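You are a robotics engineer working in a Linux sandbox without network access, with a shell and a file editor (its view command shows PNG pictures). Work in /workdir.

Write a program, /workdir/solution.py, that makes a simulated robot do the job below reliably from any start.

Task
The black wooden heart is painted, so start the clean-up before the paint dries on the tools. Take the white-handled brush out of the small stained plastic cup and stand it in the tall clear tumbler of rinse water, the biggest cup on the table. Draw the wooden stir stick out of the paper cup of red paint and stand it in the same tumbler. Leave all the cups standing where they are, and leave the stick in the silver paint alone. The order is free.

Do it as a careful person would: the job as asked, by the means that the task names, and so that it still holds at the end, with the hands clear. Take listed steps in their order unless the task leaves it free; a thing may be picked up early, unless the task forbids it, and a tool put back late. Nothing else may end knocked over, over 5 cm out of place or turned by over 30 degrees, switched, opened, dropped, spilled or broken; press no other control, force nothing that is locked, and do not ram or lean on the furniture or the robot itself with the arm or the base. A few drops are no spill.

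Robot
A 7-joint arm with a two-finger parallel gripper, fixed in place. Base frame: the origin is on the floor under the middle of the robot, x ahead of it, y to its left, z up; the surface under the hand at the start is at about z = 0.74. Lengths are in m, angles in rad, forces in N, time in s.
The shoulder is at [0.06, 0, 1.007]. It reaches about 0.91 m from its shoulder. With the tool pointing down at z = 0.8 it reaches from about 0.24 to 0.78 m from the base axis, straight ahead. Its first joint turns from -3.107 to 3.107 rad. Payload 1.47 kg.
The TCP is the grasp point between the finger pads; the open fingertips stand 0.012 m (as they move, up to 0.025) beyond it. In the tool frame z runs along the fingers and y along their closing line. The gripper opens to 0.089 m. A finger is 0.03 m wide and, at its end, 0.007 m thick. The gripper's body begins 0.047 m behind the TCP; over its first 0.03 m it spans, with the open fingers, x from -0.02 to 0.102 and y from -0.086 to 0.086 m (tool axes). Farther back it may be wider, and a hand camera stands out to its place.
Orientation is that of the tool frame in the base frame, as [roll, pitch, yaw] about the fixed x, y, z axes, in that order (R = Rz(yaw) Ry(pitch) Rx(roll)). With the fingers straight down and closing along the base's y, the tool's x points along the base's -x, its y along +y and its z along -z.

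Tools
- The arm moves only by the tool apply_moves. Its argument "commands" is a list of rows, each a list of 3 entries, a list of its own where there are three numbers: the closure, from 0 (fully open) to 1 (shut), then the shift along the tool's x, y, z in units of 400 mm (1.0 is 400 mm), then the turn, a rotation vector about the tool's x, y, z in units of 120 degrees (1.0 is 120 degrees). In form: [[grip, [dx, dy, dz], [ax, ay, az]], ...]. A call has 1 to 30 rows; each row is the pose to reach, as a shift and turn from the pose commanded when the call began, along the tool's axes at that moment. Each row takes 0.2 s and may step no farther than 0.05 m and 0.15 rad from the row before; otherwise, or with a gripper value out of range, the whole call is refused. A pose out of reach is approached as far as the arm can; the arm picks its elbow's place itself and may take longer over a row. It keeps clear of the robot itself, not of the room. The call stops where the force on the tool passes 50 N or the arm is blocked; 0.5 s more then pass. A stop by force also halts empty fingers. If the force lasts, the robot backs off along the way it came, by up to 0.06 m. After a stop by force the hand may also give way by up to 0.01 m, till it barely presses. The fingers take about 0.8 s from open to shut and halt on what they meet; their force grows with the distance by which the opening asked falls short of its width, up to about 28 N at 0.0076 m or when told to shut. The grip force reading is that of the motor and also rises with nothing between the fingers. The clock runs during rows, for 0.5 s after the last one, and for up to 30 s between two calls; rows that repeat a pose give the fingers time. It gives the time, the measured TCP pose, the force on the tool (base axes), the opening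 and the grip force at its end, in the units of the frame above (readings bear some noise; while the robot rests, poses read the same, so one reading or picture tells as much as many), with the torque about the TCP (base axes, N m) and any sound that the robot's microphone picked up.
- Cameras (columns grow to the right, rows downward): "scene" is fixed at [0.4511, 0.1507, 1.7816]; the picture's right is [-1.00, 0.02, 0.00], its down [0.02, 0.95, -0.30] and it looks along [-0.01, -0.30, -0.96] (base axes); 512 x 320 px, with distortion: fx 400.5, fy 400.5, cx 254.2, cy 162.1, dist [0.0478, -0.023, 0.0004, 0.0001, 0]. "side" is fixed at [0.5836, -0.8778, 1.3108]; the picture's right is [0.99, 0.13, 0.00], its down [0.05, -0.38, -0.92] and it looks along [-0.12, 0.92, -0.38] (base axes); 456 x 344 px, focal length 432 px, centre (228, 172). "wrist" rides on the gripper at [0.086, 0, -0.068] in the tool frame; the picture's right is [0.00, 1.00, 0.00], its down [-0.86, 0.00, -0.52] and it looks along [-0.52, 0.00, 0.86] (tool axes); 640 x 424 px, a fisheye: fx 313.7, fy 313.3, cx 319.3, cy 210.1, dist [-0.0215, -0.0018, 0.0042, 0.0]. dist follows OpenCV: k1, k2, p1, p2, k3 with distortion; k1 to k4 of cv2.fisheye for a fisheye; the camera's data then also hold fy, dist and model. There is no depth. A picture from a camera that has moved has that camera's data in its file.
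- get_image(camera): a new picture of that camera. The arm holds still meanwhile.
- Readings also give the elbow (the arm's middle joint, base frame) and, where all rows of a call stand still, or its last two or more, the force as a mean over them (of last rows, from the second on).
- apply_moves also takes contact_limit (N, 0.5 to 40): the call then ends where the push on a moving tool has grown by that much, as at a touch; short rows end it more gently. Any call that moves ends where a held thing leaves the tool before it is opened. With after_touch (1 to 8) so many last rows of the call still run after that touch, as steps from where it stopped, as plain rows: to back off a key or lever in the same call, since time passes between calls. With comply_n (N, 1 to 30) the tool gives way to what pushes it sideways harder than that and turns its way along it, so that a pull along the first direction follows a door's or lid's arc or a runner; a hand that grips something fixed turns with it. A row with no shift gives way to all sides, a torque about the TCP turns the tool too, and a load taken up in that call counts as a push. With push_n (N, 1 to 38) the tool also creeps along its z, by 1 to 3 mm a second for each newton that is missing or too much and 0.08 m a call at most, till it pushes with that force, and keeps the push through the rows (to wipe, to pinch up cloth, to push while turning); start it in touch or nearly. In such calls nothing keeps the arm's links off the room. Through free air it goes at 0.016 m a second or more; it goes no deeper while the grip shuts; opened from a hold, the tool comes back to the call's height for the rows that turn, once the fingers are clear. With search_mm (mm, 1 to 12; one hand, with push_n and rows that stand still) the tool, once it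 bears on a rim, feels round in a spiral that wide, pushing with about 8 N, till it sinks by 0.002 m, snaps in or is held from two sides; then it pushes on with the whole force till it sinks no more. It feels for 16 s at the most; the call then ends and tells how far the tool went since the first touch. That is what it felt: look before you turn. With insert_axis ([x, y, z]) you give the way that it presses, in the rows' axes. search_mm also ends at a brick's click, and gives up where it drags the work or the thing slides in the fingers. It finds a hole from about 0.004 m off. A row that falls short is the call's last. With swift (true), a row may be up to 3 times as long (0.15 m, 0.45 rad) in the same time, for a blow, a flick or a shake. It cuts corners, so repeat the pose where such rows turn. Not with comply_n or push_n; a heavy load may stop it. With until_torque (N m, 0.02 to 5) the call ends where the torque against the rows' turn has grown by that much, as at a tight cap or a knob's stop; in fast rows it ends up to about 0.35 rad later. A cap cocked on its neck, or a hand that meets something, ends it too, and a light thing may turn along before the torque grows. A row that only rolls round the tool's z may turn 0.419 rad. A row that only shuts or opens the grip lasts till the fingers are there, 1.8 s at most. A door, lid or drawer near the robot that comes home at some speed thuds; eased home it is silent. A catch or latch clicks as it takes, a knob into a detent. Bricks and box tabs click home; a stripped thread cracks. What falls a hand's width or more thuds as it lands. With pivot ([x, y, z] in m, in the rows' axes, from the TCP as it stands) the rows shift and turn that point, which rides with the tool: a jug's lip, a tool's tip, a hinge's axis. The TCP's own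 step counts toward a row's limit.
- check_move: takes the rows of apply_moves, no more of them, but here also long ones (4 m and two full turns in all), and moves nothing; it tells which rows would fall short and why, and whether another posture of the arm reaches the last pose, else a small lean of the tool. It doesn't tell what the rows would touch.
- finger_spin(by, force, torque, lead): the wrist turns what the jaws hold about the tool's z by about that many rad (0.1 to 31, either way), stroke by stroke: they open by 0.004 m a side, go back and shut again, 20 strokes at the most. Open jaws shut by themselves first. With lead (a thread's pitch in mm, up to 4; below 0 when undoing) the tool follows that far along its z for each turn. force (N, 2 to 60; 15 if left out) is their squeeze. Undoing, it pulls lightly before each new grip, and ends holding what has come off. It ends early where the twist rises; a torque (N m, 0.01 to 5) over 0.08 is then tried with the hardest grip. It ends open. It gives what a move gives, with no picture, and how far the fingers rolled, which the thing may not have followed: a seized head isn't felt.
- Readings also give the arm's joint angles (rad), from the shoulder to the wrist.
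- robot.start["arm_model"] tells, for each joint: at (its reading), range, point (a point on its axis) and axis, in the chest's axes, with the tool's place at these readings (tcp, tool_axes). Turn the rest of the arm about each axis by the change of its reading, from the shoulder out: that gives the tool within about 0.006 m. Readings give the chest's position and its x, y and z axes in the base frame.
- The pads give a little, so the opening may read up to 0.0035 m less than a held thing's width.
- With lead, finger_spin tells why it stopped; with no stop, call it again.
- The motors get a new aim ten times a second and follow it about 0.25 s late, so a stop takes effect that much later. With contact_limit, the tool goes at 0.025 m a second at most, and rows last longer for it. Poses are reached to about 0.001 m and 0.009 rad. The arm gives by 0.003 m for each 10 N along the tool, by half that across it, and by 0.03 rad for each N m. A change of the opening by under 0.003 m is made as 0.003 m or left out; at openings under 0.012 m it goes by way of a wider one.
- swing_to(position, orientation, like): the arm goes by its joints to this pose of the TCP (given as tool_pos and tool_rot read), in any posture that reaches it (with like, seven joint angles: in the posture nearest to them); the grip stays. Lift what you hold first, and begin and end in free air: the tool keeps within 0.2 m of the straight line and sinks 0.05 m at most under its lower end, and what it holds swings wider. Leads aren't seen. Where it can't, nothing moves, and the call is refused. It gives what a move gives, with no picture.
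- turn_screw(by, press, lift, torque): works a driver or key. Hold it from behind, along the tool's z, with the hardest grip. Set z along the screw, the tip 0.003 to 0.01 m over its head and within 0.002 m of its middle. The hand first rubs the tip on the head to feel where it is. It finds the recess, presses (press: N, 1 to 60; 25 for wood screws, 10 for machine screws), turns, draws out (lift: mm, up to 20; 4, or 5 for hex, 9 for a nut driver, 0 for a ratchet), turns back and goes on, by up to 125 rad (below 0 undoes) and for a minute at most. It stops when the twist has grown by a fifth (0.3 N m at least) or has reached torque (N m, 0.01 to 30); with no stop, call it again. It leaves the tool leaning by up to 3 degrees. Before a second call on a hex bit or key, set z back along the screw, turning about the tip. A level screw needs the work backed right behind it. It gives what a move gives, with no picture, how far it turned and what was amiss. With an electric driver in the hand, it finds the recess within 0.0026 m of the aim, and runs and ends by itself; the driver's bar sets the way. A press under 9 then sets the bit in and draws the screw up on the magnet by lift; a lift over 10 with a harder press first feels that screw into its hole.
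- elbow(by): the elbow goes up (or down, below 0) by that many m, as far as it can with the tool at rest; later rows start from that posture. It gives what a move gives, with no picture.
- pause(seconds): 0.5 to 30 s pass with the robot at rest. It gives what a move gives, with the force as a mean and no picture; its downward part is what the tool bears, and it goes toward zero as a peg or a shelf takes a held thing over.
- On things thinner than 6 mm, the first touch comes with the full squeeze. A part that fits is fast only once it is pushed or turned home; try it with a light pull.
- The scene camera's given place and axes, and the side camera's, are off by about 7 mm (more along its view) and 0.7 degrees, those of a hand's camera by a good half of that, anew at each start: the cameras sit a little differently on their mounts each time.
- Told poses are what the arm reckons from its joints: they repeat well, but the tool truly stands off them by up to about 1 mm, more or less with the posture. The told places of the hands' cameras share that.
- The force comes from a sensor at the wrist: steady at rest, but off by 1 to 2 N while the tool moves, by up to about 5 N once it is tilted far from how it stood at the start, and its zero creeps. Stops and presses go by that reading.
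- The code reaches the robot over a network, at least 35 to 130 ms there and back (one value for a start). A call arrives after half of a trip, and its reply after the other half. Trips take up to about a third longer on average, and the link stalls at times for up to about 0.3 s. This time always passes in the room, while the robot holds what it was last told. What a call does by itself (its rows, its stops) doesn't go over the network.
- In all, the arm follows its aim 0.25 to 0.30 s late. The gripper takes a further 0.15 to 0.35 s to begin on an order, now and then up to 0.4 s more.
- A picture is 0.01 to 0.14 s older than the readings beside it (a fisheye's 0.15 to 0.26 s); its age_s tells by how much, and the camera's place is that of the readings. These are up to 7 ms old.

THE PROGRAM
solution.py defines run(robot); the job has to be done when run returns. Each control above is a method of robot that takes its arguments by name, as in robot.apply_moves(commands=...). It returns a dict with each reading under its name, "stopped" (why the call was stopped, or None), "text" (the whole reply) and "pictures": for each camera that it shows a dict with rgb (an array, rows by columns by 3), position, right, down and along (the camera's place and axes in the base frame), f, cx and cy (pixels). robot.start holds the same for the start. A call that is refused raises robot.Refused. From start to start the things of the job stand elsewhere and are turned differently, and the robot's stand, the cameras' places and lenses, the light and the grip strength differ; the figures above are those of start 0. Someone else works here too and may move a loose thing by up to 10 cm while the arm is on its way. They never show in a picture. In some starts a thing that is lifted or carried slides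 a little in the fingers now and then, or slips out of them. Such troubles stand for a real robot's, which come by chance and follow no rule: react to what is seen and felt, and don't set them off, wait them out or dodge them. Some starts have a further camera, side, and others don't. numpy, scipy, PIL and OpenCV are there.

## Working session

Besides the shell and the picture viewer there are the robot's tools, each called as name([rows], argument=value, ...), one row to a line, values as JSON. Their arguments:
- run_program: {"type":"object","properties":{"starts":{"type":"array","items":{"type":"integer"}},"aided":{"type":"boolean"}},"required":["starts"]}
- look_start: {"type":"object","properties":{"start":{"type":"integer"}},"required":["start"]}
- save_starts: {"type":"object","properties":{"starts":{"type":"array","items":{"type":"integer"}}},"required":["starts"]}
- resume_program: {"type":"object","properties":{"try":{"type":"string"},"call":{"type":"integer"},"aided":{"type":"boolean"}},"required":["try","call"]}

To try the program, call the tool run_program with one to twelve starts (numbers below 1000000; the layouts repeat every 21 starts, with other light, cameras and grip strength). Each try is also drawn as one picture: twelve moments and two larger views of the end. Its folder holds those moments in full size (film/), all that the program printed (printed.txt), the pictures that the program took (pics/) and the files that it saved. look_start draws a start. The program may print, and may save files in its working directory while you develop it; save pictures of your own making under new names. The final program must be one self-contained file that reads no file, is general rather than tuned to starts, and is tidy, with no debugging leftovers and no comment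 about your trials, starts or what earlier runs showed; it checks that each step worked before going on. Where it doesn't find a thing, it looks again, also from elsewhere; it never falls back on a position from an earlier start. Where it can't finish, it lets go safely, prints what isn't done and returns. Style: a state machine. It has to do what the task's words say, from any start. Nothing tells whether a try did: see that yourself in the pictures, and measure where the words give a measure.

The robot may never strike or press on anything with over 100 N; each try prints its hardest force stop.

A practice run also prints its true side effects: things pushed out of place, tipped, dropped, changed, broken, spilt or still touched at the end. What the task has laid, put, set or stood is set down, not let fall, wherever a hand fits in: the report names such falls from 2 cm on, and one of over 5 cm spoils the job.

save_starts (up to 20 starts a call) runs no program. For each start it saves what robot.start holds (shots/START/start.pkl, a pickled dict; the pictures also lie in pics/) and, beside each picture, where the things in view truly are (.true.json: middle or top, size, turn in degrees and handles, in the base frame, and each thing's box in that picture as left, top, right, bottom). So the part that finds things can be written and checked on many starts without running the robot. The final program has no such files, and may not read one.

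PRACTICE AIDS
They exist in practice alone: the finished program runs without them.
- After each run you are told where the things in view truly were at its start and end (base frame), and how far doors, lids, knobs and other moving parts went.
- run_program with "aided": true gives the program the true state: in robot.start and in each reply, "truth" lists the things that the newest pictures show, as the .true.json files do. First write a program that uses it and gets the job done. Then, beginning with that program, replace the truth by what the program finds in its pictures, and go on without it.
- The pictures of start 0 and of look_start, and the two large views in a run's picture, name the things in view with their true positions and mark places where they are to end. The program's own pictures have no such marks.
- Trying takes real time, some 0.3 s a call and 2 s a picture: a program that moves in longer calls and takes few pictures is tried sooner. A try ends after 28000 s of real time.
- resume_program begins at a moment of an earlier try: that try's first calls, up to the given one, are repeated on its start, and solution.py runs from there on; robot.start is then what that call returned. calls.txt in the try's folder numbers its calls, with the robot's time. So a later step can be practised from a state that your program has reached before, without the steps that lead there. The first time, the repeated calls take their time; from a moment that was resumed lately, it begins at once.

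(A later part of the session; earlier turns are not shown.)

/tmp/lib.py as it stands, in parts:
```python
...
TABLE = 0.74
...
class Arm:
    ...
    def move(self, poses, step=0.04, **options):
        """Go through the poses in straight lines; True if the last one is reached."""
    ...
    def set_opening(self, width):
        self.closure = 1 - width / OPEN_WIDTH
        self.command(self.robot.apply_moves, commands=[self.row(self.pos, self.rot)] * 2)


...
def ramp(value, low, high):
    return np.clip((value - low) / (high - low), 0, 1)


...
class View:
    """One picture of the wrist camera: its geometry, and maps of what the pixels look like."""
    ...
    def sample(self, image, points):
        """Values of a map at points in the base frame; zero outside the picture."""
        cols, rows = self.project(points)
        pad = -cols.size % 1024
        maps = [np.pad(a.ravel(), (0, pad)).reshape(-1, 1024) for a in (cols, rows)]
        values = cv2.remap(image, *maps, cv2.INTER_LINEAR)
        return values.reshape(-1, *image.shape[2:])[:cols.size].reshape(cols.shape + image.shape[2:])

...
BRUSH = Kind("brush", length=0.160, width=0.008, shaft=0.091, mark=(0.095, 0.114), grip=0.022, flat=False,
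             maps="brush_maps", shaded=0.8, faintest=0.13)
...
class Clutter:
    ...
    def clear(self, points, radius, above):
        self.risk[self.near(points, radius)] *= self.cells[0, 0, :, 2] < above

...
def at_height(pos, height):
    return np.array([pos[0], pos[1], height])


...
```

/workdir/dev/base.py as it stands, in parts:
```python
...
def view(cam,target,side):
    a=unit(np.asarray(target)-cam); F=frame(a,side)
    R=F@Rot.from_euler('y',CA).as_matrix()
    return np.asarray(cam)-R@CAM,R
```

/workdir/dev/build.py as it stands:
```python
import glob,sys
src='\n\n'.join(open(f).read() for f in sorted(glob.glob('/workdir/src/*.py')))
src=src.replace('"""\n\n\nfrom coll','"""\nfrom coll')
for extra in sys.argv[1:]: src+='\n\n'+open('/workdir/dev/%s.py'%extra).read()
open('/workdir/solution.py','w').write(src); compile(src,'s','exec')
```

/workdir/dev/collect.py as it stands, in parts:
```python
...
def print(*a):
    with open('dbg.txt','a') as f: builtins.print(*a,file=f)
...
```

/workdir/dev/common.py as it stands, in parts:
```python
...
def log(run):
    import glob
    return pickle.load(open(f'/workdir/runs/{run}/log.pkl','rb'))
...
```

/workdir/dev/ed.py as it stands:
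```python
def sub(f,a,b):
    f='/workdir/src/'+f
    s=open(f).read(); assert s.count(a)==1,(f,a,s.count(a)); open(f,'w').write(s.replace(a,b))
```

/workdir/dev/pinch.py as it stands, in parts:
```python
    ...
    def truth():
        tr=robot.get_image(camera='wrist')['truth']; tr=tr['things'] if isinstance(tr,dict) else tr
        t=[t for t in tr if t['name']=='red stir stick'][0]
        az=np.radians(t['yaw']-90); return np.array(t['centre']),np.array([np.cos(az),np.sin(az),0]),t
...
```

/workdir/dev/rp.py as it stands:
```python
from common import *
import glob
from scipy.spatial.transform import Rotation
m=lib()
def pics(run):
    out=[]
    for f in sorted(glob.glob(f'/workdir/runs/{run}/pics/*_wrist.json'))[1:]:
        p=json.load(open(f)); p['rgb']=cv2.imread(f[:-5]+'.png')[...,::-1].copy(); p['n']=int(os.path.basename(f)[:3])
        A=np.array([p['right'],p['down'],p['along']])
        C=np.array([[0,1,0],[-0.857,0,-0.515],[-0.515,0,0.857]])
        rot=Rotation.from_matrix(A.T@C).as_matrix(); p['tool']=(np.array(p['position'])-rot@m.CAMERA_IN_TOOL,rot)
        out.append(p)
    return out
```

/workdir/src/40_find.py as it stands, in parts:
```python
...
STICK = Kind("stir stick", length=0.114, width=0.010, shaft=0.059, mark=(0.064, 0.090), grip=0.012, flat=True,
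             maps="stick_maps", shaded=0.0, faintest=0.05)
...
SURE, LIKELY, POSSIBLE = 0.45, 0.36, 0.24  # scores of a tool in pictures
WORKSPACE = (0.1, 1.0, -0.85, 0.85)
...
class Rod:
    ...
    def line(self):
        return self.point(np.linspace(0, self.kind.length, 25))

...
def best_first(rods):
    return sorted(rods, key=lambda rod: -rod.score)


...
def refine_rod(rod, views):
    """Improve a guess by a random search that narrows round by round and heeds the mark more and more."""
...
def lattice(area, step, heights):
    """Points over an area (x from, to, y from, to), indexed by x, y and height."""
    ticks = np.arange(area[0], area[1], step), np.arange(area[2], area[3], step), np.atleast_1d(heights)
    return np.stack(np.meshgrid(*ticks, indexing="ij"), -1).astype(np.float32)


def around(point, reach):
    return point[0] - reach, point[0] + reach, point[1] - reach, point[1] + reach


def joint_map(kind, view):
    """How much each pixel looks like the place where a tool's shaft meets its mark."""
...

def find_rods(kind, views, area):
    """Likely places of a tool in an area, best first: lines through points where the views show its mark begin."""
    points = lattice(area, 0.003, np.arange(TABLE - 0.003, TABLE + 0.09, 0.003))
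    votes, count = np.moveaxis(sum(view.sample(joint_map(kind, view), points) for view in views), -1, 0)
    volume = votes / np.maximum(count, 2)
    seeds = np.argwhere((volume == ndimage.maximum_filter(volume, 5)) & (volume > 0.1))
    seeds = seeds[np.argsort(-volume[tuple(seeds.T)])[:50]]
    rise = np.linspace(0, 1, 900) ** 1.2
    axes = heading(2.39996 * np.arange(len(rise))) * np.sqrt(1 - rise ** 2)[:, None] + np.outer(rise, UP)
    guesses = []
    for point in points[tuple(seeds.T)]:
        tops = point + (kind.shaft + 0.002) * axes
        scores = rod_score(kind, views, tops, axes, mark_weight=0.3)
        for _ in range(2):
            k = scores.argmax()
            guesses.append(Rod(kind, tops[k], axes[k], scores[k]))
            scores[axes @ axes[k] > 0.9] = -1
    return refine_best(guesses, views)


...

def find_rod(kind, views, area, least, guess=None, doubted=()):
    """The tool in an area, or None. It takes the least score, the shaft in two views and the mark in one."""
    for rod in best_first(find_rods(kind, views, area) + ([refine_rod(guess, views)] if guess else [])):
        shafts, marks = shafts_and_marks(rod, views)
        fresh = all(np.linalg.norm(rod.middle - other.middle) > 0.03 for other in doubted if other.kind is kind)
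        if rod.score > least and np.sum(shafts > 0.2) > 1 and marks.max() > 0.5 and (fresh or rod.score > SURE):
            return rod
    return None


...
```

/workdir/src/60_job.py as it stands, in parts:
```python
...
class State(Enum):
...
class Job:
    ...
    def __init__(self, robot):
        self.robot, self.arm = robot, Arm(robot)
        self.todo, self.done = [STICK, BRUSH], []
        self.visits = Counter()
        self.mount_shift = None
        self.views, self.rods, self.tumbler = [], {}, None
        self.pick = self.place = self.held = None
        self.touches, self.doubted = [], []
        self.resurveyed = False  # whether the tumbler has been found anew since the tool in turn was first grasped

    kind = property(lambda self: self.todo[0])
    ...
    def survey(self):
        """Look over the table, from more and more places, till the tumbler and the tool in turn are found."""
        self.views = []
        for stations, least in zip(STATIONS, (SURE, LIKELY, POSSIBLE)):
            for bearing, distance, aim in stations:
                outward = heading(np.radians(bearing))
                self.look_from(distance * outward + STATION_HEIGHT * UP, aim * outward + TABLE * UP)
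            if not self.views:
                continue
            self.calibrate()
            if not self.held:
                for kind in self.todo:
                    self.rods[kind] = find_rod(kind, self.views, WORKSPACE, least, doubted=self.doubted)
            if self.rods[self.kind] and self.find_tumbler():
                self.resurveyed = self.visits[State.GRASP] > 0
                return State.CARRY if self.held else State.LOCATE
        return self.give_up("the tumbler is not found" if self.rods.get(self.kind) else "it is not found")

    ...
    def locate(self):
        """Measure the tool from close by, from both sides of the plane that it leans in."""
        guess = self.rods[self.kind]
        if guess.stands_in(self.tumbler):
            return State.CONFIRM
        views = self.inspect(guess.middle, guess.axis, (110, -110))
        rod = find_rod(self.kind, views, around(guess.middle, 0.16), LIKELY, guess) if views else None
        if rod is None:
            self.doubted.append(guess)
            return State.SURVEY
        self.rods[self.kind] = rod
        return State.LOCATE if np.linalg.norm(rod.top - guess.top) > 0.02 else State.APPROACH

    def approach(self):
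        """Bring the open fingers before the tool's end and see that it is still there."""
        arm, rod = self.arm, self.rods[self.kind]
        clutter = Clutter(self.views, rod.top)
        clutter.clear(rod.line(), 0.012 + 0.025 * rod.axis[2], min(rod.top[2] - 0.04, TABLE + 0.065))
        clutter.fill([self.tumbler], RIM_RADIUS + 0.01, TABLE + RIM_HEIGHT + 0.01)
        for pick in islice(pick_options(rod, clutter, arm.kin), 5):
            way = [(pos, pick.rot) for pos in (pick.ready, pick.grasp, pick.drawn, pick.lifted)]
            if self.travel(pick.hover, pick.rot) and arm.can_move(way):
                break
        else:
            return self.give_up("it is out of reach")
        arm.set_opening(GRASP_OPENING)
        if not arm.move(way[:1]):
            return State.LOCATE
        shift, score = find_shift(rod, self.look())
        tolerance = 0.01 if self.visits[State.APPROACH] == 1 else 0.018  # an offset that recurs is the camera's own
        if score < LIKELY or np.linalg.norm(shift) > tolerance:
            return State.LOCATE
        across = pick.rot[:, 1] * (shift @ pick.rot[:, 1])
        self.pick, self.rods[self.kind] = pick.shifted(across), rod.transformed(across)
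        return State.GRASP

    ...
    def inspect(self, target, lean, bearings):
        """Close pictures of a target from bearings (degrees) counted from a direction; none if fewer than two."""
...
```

View /workdir/v/f2.png

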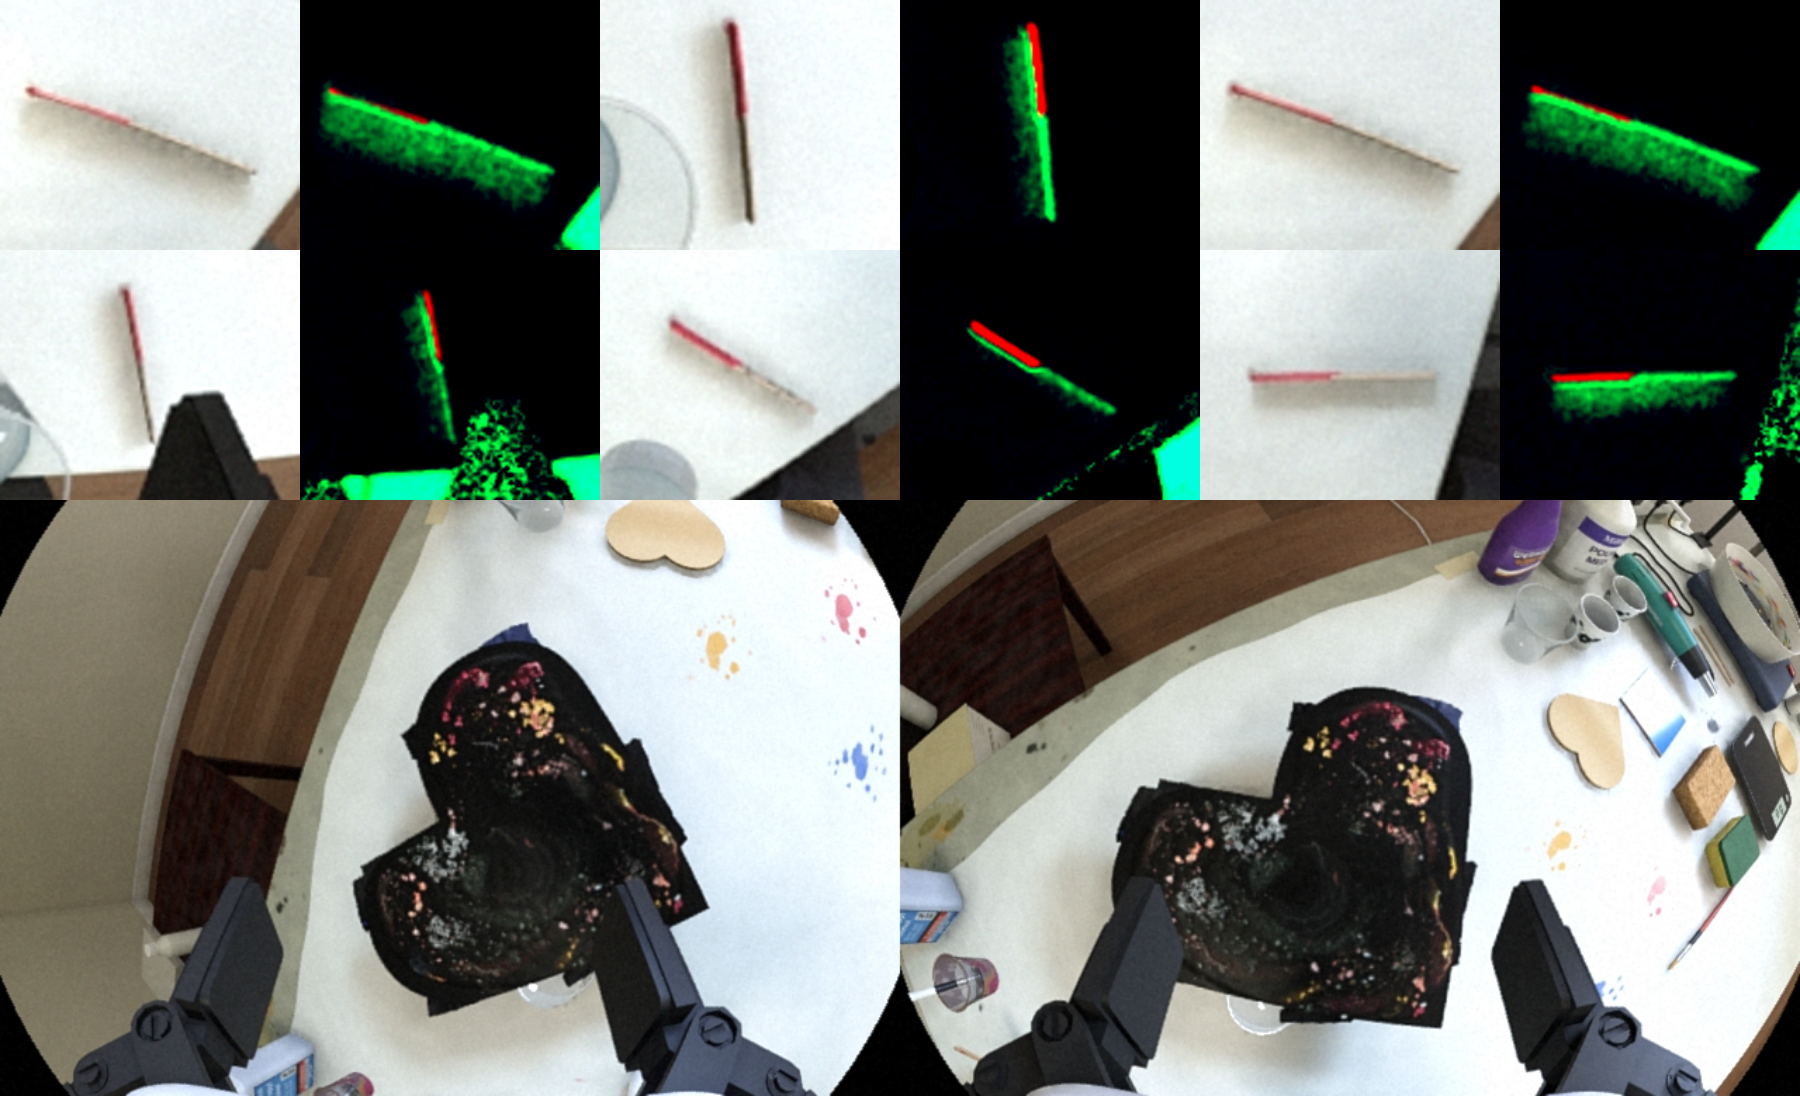

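```bash
cd /workdir/dev && cp -r ../src src_v2 && python3 - <<'EOF'
from ed import sub
sub('40_find.py','''def find_rods(kind, views, area):
    """Likely places of a tool in an area, best first: lines through points where the views show its mark begin."""
    points = lattice(area, 0.003, np.arange(TABLE - 0.003, TABLE + 0.09, 0.003))
    votes, count = np.moveaxis(sum(view.sample(joint_map(kind, view), points) for view in views), -1, 0)
    volume = votes / np.maximum(count, 2)
    seeds = np.argwhere((volume == ndimage.maximum_filter(volume, 5)) & (volume > 0.1))
''','''def emptiness(views, points):
    """1 for the points through which some picture shows the bare table."""
    return np.max([view.sample(view.bare, points) for view in views], 0)


def find_rods(kind, views, area, earlier=()):
    """Likely places of a tool in an area, best first: lines through points where the views show its mark begin.

    With earlier pictures, only points on the table that were empty in them count.
    """
    points = lattice(area, 0.003, np.arange(TABLE - 0.003, TABLE + (0.012 if earlier else 0.09), 0.003))
    votes, count = np.moveaxis(sum(view.sample(joint_map(kind, view), points) for view in views), -1, 0)
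    volume = votes / np.maximum(count, 2) * (emptiness(earlier, points) if earlier else 1)
    seeds = np.argwhere((volume == ndimage.maximum_filter(volume, 5)) & (volume > 0.1))
''')
EOF
cat > t23.py <<'EOF'
from rp import *
from multiprocessing import Pool
def cases():
    P={p['n']:p for p in pics('025_start151')}
    sh=np.array([-0.0028,0.0037,0.0057]); V=lambda ns:[(P[n],*P[n]['tool'],0.0889,sh) for n in ns]
    E=V((2,5,7,9,13,15,18,20)); tr=np.array([0.257,-0.18,0.745])
    for ns in [(40,42,45),(48,50,52,55),(48,50,52,55,58,60,64),(84,86,89,91,94,96,100,103,105,107)]: yield '151',m.STICK.name,E,V(ns),tr,'s'
    for run in sorted(os.listdir('/workdir/runs')):
        d=f'/workdir/runs/{run}/'
        if not(os.path.exists(d+'log.pkl') and os.path.exists(d+'dbg.txt') and 'HOOK slip' in open(d+'dbg.txt').read()) or run[:3]<'012': continue
        L=log(run); sh=L[-1]['shift']
        if sh is None: continue
        idx=[i for i in range(5,len(L)) if L[i]['tag']=='survey' and L[i-1]['tag']!='survey' and not L[i]['held']]
        if not idx: continue
        i=idx[0]; V=lambda ls:[(l,*l['tool'],l['grip'],sh) for l in ls]
        k=L[i]['kind']; name='art brush' if k=='brush' else 'red stir stick'
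        j=max(a for a in range(i) if L[a]['tag']=='approach')
        E=V([l for l in L[:j] if l['tag'] in('survey','locate','confirm')])
        t=truth(L[j+1:i+10],name)
        if t is None: continue
        yield run,k,E,V(L[i:i+4]),np.array(t['centre']),'s'
        loc=[l for l in L[i:] if l['tag']=='locate'][:2]
        if len(loc)==2 and loc[0]['kind']==k: yield run,k,E,V(loc),np.array(t['centre']),'l'
def one(c):
    run,k,E,V,tr,how=c; k=m.BRUSH if k=='brush' else m.STICK
    E=[m.View(*a) for a in E]; V=[m.View(*a) for a in V]
    area=m.WORKSPACE if how=='s' else m.around(tr,0.16)
    R=m.find_rods(k,V,area,E)
    R=[(r,m.emptiness(E,r.line()).mean(),np.linalg.norm(r.middle-tr)) for r in R]
    g=[(round(float(r.score),2),round(float(e),1),((r.middle-tr)*1000).round().astype(int).tolist()) for r,e,d in R if d<0.025][:1]
    b=[(round(float(r.score),2),round(float(e),1),round(r.top[2],2).item()) for r,e,d in R if d>0.05 and e>0.5][:2]
    return f'{run} {k.name[:5]} {how}{len(V)} {tr.round(3)} true {g} false {b}'
with Pool(2) as p:
    for s in p.imap(one,list(cases())): print(s)
EOF
time python3 t23.py
```

```text
151 stir  s3 [ 0.257 -0.18   0.745] true [(0.26, 1.0, [5, 2, -9])] false []
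151 stir  s4 [ 0.257 -0.18   0.745] true [(0.21, 1.0, [6, 6, -11])] false []
151 stir  s7 [ 0.257 -0.18   0.745] true [(0.29, 1.0, [7, 4, -7])] false [(0.13, 0.5, 0.77), (0.12, 0.5, 0.76)]
151 stir  s10 [ 0.257 -0.18   0.745] true [(0.27, 1.0, [7, 7, -11])] false []
015_start72 stir  s4 [ 0.349 -0.153  0.741] true [(0.65, 1.0, [2, 2, -2])] false [(0.18, 0.5, 0.77), (0.08, 0.7, 0.73)]
015_start72 stir  l2 [ 0.349 -0.153  0.741] true [(0.66, 1.0, [0, 3, -1])] false []
015_start74 brush s4 [0.917 0.075 0.744] true [(0.37, 0.6, [2, 2, -5])] false [(0.17, 1.0, 0.74), (0.15, 0.6, 0.73)]
015_start74 brush l2 [0.917 0.075 0.744] true [(0.63, 0.6, [1, 2, 2])] false [(0.08, 0.5, 0.75), (0.08, 0.9, 0.74)]
015_start75 brush s4 [ 0.655 -0.025  0.744] true [(0.33, 0.7, [3, 5, -6])] false [(0.19, 0.7, 0.74), (0.19, 0.7, 0.74)]
015_start75 brush l2 [ 0.655 -0.025  0.744] true [(0.22, 0.7, [1, 2, 13])] false [(0.11, 0.7, 0.75)]
015_start76 stir  s4 [ 0.374 -0.173  0.741] true [(0.57, 1.0, [7, 15, -3])] false [(0.12, 0.7, 0.77), (0.11, 0.5, 0.77)]
015_start76 stir  l2 [ 0.374 -0.173  0.741] true [(0.61, 1.0, [7, 16, 3])] false []
015_start77 brush s4 [0.965 0.007 0.744] true [(0.51, 0.6, [6, 6, 1])] false [(0.19, 1.0, 0.73), (0.16, 0.5, 0.73)]
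015_start77 brush l2 [0.965 0.007 0.744] true [(0.75, 0.6, [4, 4, 1])] false [(0.09, 0.8, 0.74), (0.08, 0.6, 0.76)]
015_start78 stir  s4 [ 0.481 -0.206  0.741] true [(0.59, 1.0, [12, 9, -2])] false []
015_start78 stir  l2 [ 0.481 -0.206  0.741] true [(0.63, 1.0, [13, 8, 0])] false []
015_start79 brush s4 [ 0.796 -0.079  0.744] true [(0.45, 0.9, [-3, 0, -5])] false [(0.22, 0.9, 0.76), (0.22, 0.8, 0.75)]
015_start79 brush l2 [ 0.796 -0.079  0.744] true [(0.56, 0.9, [0, 1, -8])] false [(0.13, 0.6, 0.78), (0.1, 0.8, 0.73)]
016_start72 brush s4 [ 0.406 -0.181  0.744] true [(0.41, 1.0, [4, 3, -4])] false [(0.14, 0.6, 0.75), (0.13, 0.6, 0.77)]
016_start72 brush l2 [ 0.406 -0.181  0.744] true [(0.59, 1.0, [1, -1, 2])] false [(0.13, 0.6, 0.75), (0.11, 0.6, 0.74)]
016_start76 brush s4 [ 0.718 -0.159  0.744] true [(0.48, 1.0, [-3, -2, -4])] false []
016_start76 brush l2 [ 0.718 -0.159  0.744] true [(0.54, 1.0, [-1, -4, 2])] false [(0.13, 0.8, 0.76)]
016_start78 stir  s4 [ 0.486 -0.181  0.741] true [(0.61, 1.0, [12, 8, -2])] false [(0.13, 0.6, 0.78)]
016_start78 stir  l2 [ 0.486 -0.181  0.741] true [(0.59, 1.0, [14, 6, -2])] false []
016_start79 brush s4 [ 0.917 -0.069  0.004] true [] false [(0.23, 0.8, 0.76), (0.23, 0.9, 0.76)]
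016_start79 brush l2 [ 0.917 -0.069  0.004] true [] false [(0.11, 0.6, 0.74), (0.07, 0.6, 0.73)]
021_start59 stir  s4 [ 0.418 -0.465  0.741] true [(0.37, 1.0, [-2, 0, -6])] false []
021_start59 stir  l2 [ 0.418 -0.465  0.741] true [(0.66, 1.0, [0, 1, 1])] false []
021_start68 stir  s4 [ 0.367 -0.001  1.076] true [] false [(0.47, 1.0, 0.74), (0.47, 1.0, 0.74)]
021_start68 stir  l2 [ 0.367 -0.001  1.076] true [] false []
021_start70 stir  s4 [ 0.372 -0.072  0.807] true [] false [(0.52, 1.0, 0.74), (0.52, 1.0, 0.74)]
021_start70 stir  l2 [ 0.372 -0.072  0.807] true [] false [(0.63, 1.0, 0.74), (0.63, 1.0, 0.74)]
021_start72 stir  s4 [0.706 0.124 1.087] true [] false [(0.61, 1.0, 0.73), (0.61, 1.0, 0.73)]
021_start72 stir  l2 [0.706 0.124 1.087] true [] false []
021_start76 stir  s4 [ 0.262 -0.156  0.825] true [] false [(0.61, 1.0, 0.74), (0.61, 1.0, 0.74)]
021_start76 stir  l2 [ 0.262 -0.156  0.825] true [] false [(0.63, 1.0, 0.74), (0.63, 1.0, 0.74)]
021_start78 stir  s4 [ 0.681 -0.083  0.741] true [] false [(0.61, 1.0, 0.74), (0.61, 1.0, 0.74)]
021_start78 stir  l2 [ 0.681 -0.083  0.741] true [] false [(0.65, 1.0, 0.74), (0.65, 1.0, 0.74)]
real	0m37.323s
user	1m7.205s
sys	0m1.537s
```

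```bash
cd /workdir/dev && python3 - <<'EOF'
from ed import sub
sub('40_find.py','''def find_rod(kind, views, area, least, guess=None, doubted=()):
    """The tool in an area, or None. It takes the least score, the shaft in two views and the mark in one."""
    for rod in best_first(find_rods(kind, views, area) + ([refine_rod(guess, views)] if guess else [])):
''','''def find_rod(kind, views, area, least, guess=None, doubted=(), earlier=()):
    """The tool in an area, or None. It takes the least score, the shaft in two views and the mark in one.

    A tool that has fallen scores higher where the earlier pictures showed the table empty.
    """
    rods = find_rods(kind, views, area) + ([refine_rod(guess, views)] if guess else [])
    if earlier:
        rods = [replace(rod, score=rod.score + 0.2 * ramp(emptiness(earlier, rod.line()).mean(), 0.5, 1))
                for rod in rods + find_rods(kind, views, area, earlier)]
    for rod in best_first(rods):
''')
sub('60_job.py','''        self.touches, self.doubted = [], []
''','''        self.touches, self.doubted = [], []
        self.earlier = {}  # for each tool that has slipped out, the pictures from before
''')
sub('60_job.py','''                    self.rods[kind] = find_rod(kind, self.views, WORKSPACE, least, doubted=self.doubted)
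''','''                    self.rods[kind] = find_rod(kind, self.views, WORKSPACE, least, doubted=self.doubted,
                                               earlier=self.earlier.get(kind))
''')
sub('60_job.py','''        views = self.inspect(guess.middle, guess.axis, (110, -110))
        rod = find_rod(self.kind, views, around(guess.middle, 0.16), LIKELY, guess) if views else None
''','''        views, area = self.inspect(guess.middle, guess.axis, (110, -110)), around(guess.middle, 0.16)
        rod = find_rod(self.kind, views, area, LIKELY, guess, earlier=self.earlier.get(self.kind)) if views else None
''')
sub('60_job.py','''        self.held = None
        return State.CONFIRM

    def check''','''        self.earlier.setdefault(self.kind, list(self.views))
        self.held = None
        return State.CONFIRM

    def check''')
sub('60_job.py','if score < LIKELY or np.linalg.norm(shift) > tolerance:','if score < (POSSIBLE if rod.lies else LIKELY) or np.linalg.norm(shift) > tolerance:')
EOF
cd /workdir && python3 dev/build.py shim && awk 'length>119' src/*.py; cat dev/pinch.py
```

```text
np.set_printoptions(suppress=True,precision=4,linewidth=200)
def run(robot):
    arm=Arm.__new__(Arm); arm.robot=robot; arm.reading=robot.start; arm.closure=1-0.036/OPEN_WIDTH
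    def truth():
        tr=robot.get_image(camera='wrist')['truth']; tr=tr['things'] if isinstance(tr,dict) else tr
        t=[t for t in tr if t['name']=='red stir stick'][0]
        az=np.radians(t['yaw']-90); return np.array(t['centre']),np.array([np.cos(az),np.sin(az),0]),t
    for press,opening,off,grip,tilt,shut in TRIALS:
        c,u,t=truth()
        if u@arm.rot[:,0]<0: u=-u
        a=np.radians(tilt); rot=frame(-UP*np.cos(a)-u*np.sin(a),u); p=c+u*(0.057-grip)+rot[:,1]*off; h=0.74+0.025*np.cos(a)+0.015*np.sin(abs(a))
        arm.set_opening(opening)
        arm.move([(at_height(p,0.80),rot)]); arm.move([(at_height(p,h+0.004),rot)],step=0.012)
        arm.move([(at_height(p,h-0.006),rot)],step=0.001,contact_limit=2.5); z=arm.pos[2]
        if press: arm.move([(arm.pos-press*UP,rot)],step=0.001)
        f=arm.reading['ft_force']; [arm.set_opening(x) for x in shut]; w=arm.width; f2=arm.reading['ft_force']; z2=arm.pos[2]; low=arm.pos
        ok=[]
        if w>0.0007:
            for q in (low+0.02*UP,low+0.06*UP+(0.03,0,0),low+0.02*UP):
                arm.move([(q,rot)],step=0.03); ok.append(arm.width)
                if arm.width<0.0007: break
            if arm.width>0.0007:
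                tt=truth()[2]; ok.append((tt['tilt'],np.round(arm.rot.T@(tt['centre']-arm.pos),4)))
                arm.move([(low+0.003*UP,rot)],step=0.005)
        else: arm.move([(low+0.02*UP,rot)],step=0.01)
        print((press,opening,off,grip,tilt,shut),'z',z,f[2],'shut',w,f2[2],z2,ok)
        arm.set_opening(0.036); arm.move([(at_height(arm.pos,0.83),rot)])
TRIALS=[(p,0.022,0.001,0.025,t,sh) for t in (0,12,25) for p in (0,0.002) for sh in ((0.0088,),(0.013,0.0088),(0.007,),(0,))]
```

run_program(starts=[151], aided=true)

```text
start 151: the program ran to its end; ended at 116 s after 82 calls; force stops 0; side effects: none; picture: runs/026_start151/film.png
truly, at the start (base frame, m): art brush middle [0.822, -0.067, 0.814], turned 179.0 degrees; rinse cup middle [0.229, -0.063, 0.795], turned 163.0 degrees; red stir stick middle [0.577, -0.154, 0.791], turned -20.0 degrees; gold paint flip lid middle [0.532, -0.354, 0.836], turned to -0.0 degrees (shut 0.0, open 150.0); gold paint cap middle [0.532, -0.354, 0.824], turned -1.0 degrees; pearl paint flip lid middle [0.557, -0.298, 0.836], turned to -0.0 degrees (shut 0.0, open 150.0)
truly, at the end (base frame, m): art brush middle [0.253, -0.053, 0.82], turned 9.0 degrees; rinse cup middle [0.229, -0.063, 0.795], turned 163.0 degrees; red stir stick middle [0.231, -0.065, 0.79], turned -104.0 degrees; red paint tube middle [0.623, -0.04, 0.83], turned 173.0 degrees
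truly, parts that move: gold paint flip lid turns from 0 (shut) to 150 (open) degrees: -0 at the start, -0 to -0 on the way, -0 at the end; pearl paint flip lid turns from 0 (shut) to 150 (open) degrees: -0 at the start, -0 to -0 on the way, -0 at the end
The stir stick stands in the tumbler.
The brush stands in the tumbler.
```

```bash
cd /workdir && grep -n "#2[3-9] \|#3[0-4] \|inhand\|pick z\|==" runs/026_start151/dbg.txt | head -30 | cut -c1-200; cat > dev/peek.py <<'EOF'
def run(robot):
    print(robot.start.get('text','')[:700])
    r=robot.get_image(camera='wrist')
    tr=r['truth']; tr=tr['things'] if isinstance(tr,dict) else tr
    rot=Rotation.from_euler('xyz',robot.start['tool_rot']).as_matrix()
    for t in tr:
        if t['name']=='red stir stick': print(t, rot.T@(np.array(t['centre'])-robot.start['tool_pos']))
EOF
python3 dev/build.py peek
```

```text
1:== survey stir stick 0.0
16:== locate stir stick 20.5
21:== approach stir stick 24.6
26:   pick z [ 0.1955  0.4021 -0.8945] x [0.3912 0.8044 0.4471] slant 10.0
27:== grasp stir stick 32.3
28:    #23 apply 33.1 [0.5571, -0.1948, 0.8669] [-0.6, 0.4, 0.1, 1.9, 0.5, 1.0, -2.0] 0.0355 [0.0, 0.3, 0.3]  
29:    #24 apply 34.7 [0.5671, -0.1755, 0.8225] [-0.6, 0.4, 0.1, 1.9, 0.6, 0.9, -2.0] 0.0355 [-0.1, 0.2, 0.4]  
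30:    #25 apply 36.5 [0.567, -0.1765, 0.8226] [-0.6, 0.4, 0.1, 1.9, 0.6, 0.9, -2.0] 0.0095 [0.0, 0.4, 0.2]  
31:== draw stir stick 36.5
32:    #26 apply 38.4 [0.5568, -0.194, 0.8948] [-0.6, 0.3, 0.1, 1.9, 0.5, 1.0, -2.0] 0.0095 [0.1, 0.1, 0.5]  
33:    #27 apply 40.4 [0.5002, -0.1764, 1.0518] [-0.6, 0.0, 0.0, 1.8, 0.5, 1.4, -1.8] 0.0095 [-0.2, 0.3, 0.4]  
34:== carry stir stick 40.4
35:    #29 apply 44.2 [0.2672, -0.0544, 1.05] [-0.7, -0.9, 0.3, 2.4, 0.2, 1.7, -0.5] 0.0095 [0.1, 0.5, 0.4]  
36:   inhand middle true [ 0.008  -0.0003  0.0393] est [ 0.0084 -0.0005  0.0448]
39:== lower stir stick 44.2
40:    #31 apply 46.0 [0.2304, -0.0548, 0.9715] [-0.7, -0.9, 0.4, 2.7, 0.2, 1.6, -0.5] 0.0095 [-0.3, 0.2, 0.3]  
41:   inhand middle true [0.008  0.0002 0.0398] est [ 0.0084 -0.0005  0.0448]
43:    #33 apply 51.1 [0.2343, -0.0563, 0.8662] [-0.7, -0.8, 0.5, 2.9, 0.2, 1.2, -0.5] 0.0095 [-0.4, 0.8, 0.1]  
44:    #34 apply 54.8 [0.2333, -0.0568, 0.8406] [-0.7, -0.7, 0.5, 2.9, 0.2, 1.1, -0.5] 0.0095 [-0.2, 0.5, 0.7] stopped in row 15: the force on the tool changed by as much as was asked; the commanded p
45:   inhand middle true [ 0.0076 -0.0004  0.039 ] est [ 0.0084 -0.0005  0.0448]
47:== release stir stick 54.8
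50:== confirm stir stick 58.1
60:== choose brush 65.9
61:== locate brush 65.9
66:== approach brush 72.3
71:   pick z [ 0.362  -0.2399 -0.9008] x [-0.7949 -0.5842 -0.1639] slant 25.0
72:== grasp brush 81.7
76:== draw brush 85.9
79:== carry brush 89.8
82:   inhand middle true [0.0242 0.0001 0.0563] est [0.0249 0.0003 0.0527]
```

resume_program(try="025_start151", call=26, aided=true)

```text
start 151: the program ran to its end; ended at 32 s after 1 calls; force stops 0; side effects: red stick is still touched; picture: runs/027_start151/film.png
truly, at the start (base frame, m): art brush middle [0.822, -0.067, 0.814], turned 179.0 degrees; rinse cup middle [0.229, -0.063, 0.795], turned 163.0 degrees; red stir stick middle [0.577, -0.154, 0.791], turned -20.0 degrees; gold paint flip lid middle [0.532, -0.354, 0.836], turned to -0.0 degrees (shut 0.0, open 150.0); gold paint cap middle [0.532, -0.354, 0.824], turned -1.0 degrees; pearl paint flip lid middle [0.557, -0.298, 0.836], turned to -0.0 degrees (shut 0.0, open 150.0)
truly, at the end (base frame, m): art brush middle [0.822, -0.067, 0.814], turned 179.0 degrees; rinse cup middle [0.229, -0.063, 0.795], turned 163.0 degrees; red stir stick middle [0.512, -0.154, 1.019], turned -42.0 degrees; pearl paint flip lid middle [0.557, -0.298, 0.836], turned to -0.0 degrees (shut 0.0, open 150.0); pearl paint cap middle [0.557, -0.298, 0.824], turned -5.0 degrees; gold paint flip lid middle [0.532, -0.354, 0.836], turned to -0.0 degrees (shut 0.0, open 150.0); gold paint cap middle [0.532, -0.354, 0.824], turned -1.0 degrees; red paint tube middle [0.623, -0.04, 0.83], turned 173.0 degrees; red paint cup middle [0.586, -0.139, 0.768], turned -6.0 degrees; pearl paint bottle middle [0.557, -0.298, 0.784], turned -5.0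 degrees; gold paint cup middle [0.647, -0.158, 0.768], turned -10.0 degrees; gold paint bottle middle [0.532, -0.354, 0.784], turned -1.0 degrees; texture paste tube middle [0.68, -0.011, 0.837], turned 169.0 degrees; tube cap middle [0.623, -0.04, 0.751], turned 173.0 degrees; silver stir stick middle [0.732, -0.096, 0.791], turned 87.0 degrees; silver paint cup middle [0.714, -0.095, 0.768], turned -14.0 degrees
truly, parts that move: gold paint flip lid turns from 0 (shut) to 150 (open) degrees: -0 at the start, -0 to -0 on the way, -0 at the end; pearl paint flip lid turns from 0 (shut) to 150 (open) degrees: -0 at the start, -0 to -0 on the way, -0 at the end
time_s: 31.7
tool_pos: [0.5002, -0.176, 1.0526]
tool_rot: [3.14, -0.438, 1.089]
ft_force: [-0.2, 0.5, 0.2]
ft_torque: [-0.09, -0.03, -0.03]
grip_width: 0.0095
gripper_force: 28.2
joint angles: [-0.592, -0.014, 0.003, 1.859, 0.445, 1.367, -1.784]
elbow: [0.1, -0.0271, 1.3011]
joints allow a turn about the tool's z of: [4.712, -1.222]
chest position: [-0.0001, 0.0, 1.0071]
chest axes: [[1.0, 0.0, 0.0], [0.0, 1.0, 0.0], [0.0, 0.0, 1.0]]
{'name': 'red stir stick', 'centre': [0.512, -0.154, 1.019], 'size': [0.01, 0.002, 0.114], 'yaw': -42.0, 'tilt': 35, 'foot_top_z': [0.971, 1.068]} [0.00835616 0.00019723 0.04101629]
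```

resume_program(try="025_start151", call=28, aided=true)

```text
start 151: the program ran to its end; ended at 35 s after 1 calls; force stops 0; side effects: red stick is still touched; picture: runs/028_start151/film.png
truly, at the start (base frame, m): art brush middle [0.822, -0.067, 0.814], turned 179.0 degrees; rinse cup middle [0.229, -0.063, 0.795], turned 163.0 degrees; red stir stick middle [0.577, -0.154, 0.791], turned -20.0 degrees; gold paint flip lid middle [0.532, -0.354, 0.836], turned to -0.0 degrees (shut 0.0, open 150.0); gold paint cap middle [0.532, -0.354, 0.824], turned -1.0 degrees; pearl paint flip lid middle [0.557, -0.298, 0.836], turned to -0.0 degrees (shut 0.0, open 150.0)
truly, at the end (base frame, m): art brush middle [0.822, -0.067, 0.814], turned 179.0 degrees; rinse cup middle [0.229, -0.063, 0.795], turned 163.0 degrees; red stir stick middle [0.268, -0.053, 1.011], turned -107.0 degrees; red paint tube middle [0.623, -0.04, 0.83], turned 173.0 degrees; pearl paint flip lid middle [0.557, -0.298, 0.836], turned to -0.0 degrees (shut 0.0, open 150.0); red paint cup middle [0.586, -0.139, 0.768], turned -6.0 degrees; pearl paint cap middle [0.557, -0.298, 0.824], turned -5.0 degrees
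truly, parts that move: gold paint flip lid turns from 0 (shut) to 150 (open) degrees: -0 at the start, -0 to -0 on the way, -0 at the end; pearl paint flip lid turns from 0 (shut) to 150 (open) degrees: -0 at the start, -0 to -0 on the way, -0 at the end
time_s: 35.4
tool_pos: [0.2643, -0.0555, 1.0513]
tool_rot: [-3.084, 0.126, 0.002]
ft_force: [0.1, -0.2, 0.2]
ft_torque: [0.03, 0.01, 0.0]
grip_width: 0.0095
gripper_force: 28.2
joint angles: [-0.726, -0.855, 0.274, 2.428, 0.188, 1.686, -0.546]
elbow: [-0.071, 0.1349, 1.2371]
joints allow a turn about the tool's z of: [0.349, -4.887]
chest position: [-0.0001, 0.0, 1.0071]
chest axes: [[1.0, 0.0, 0.0], [0.0, 1.0, 0.0], [0.0, 0.0, 1.0]]
{'name': 'red stir stick', 'centre': [0.268, -0.053, 1.011], 'size': [0.01, 0.002, 0.114], 'yaw': -107.0, 'tilt': 4, 'foot_top_z': [0.953, 1.068]} [ 0.00874    -0.00021395  0.03959289]
```

```bash
cd /workdir && cat > dev/slip3.py <<'EOF'
DONE=set()
def HOOK(s,n,spy):
    a=s.arm; seed=int(spy.start['pictures']['wrist']['rgb'].astype(int).sum())%100003
    rng=np.random.default_rng(seed); kind=STICK; f=rng.choice([0.3,0.45,0.6])
    if n=='carry' and s.kind is kind and not DONE:
        DONE.add(1); dbg('HOOK slip',kind.name,f)
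        p=at_height(a.pos+(s.tumbler-a.pos)*f,a.pos[2])
        a.move([(p,a.rot)]); a.set_opening(0.025); a.set_opening(0)
        t=spy.get_image(camera='scene'); dbg(spy.T[NAMES[kind]])
    if n=='locate' and s.kind is BRUSH: s.todo.clear(); return State.CHOOSE
EOF
python3 dev/build.py shim slip3
```

```text
(no output)
```

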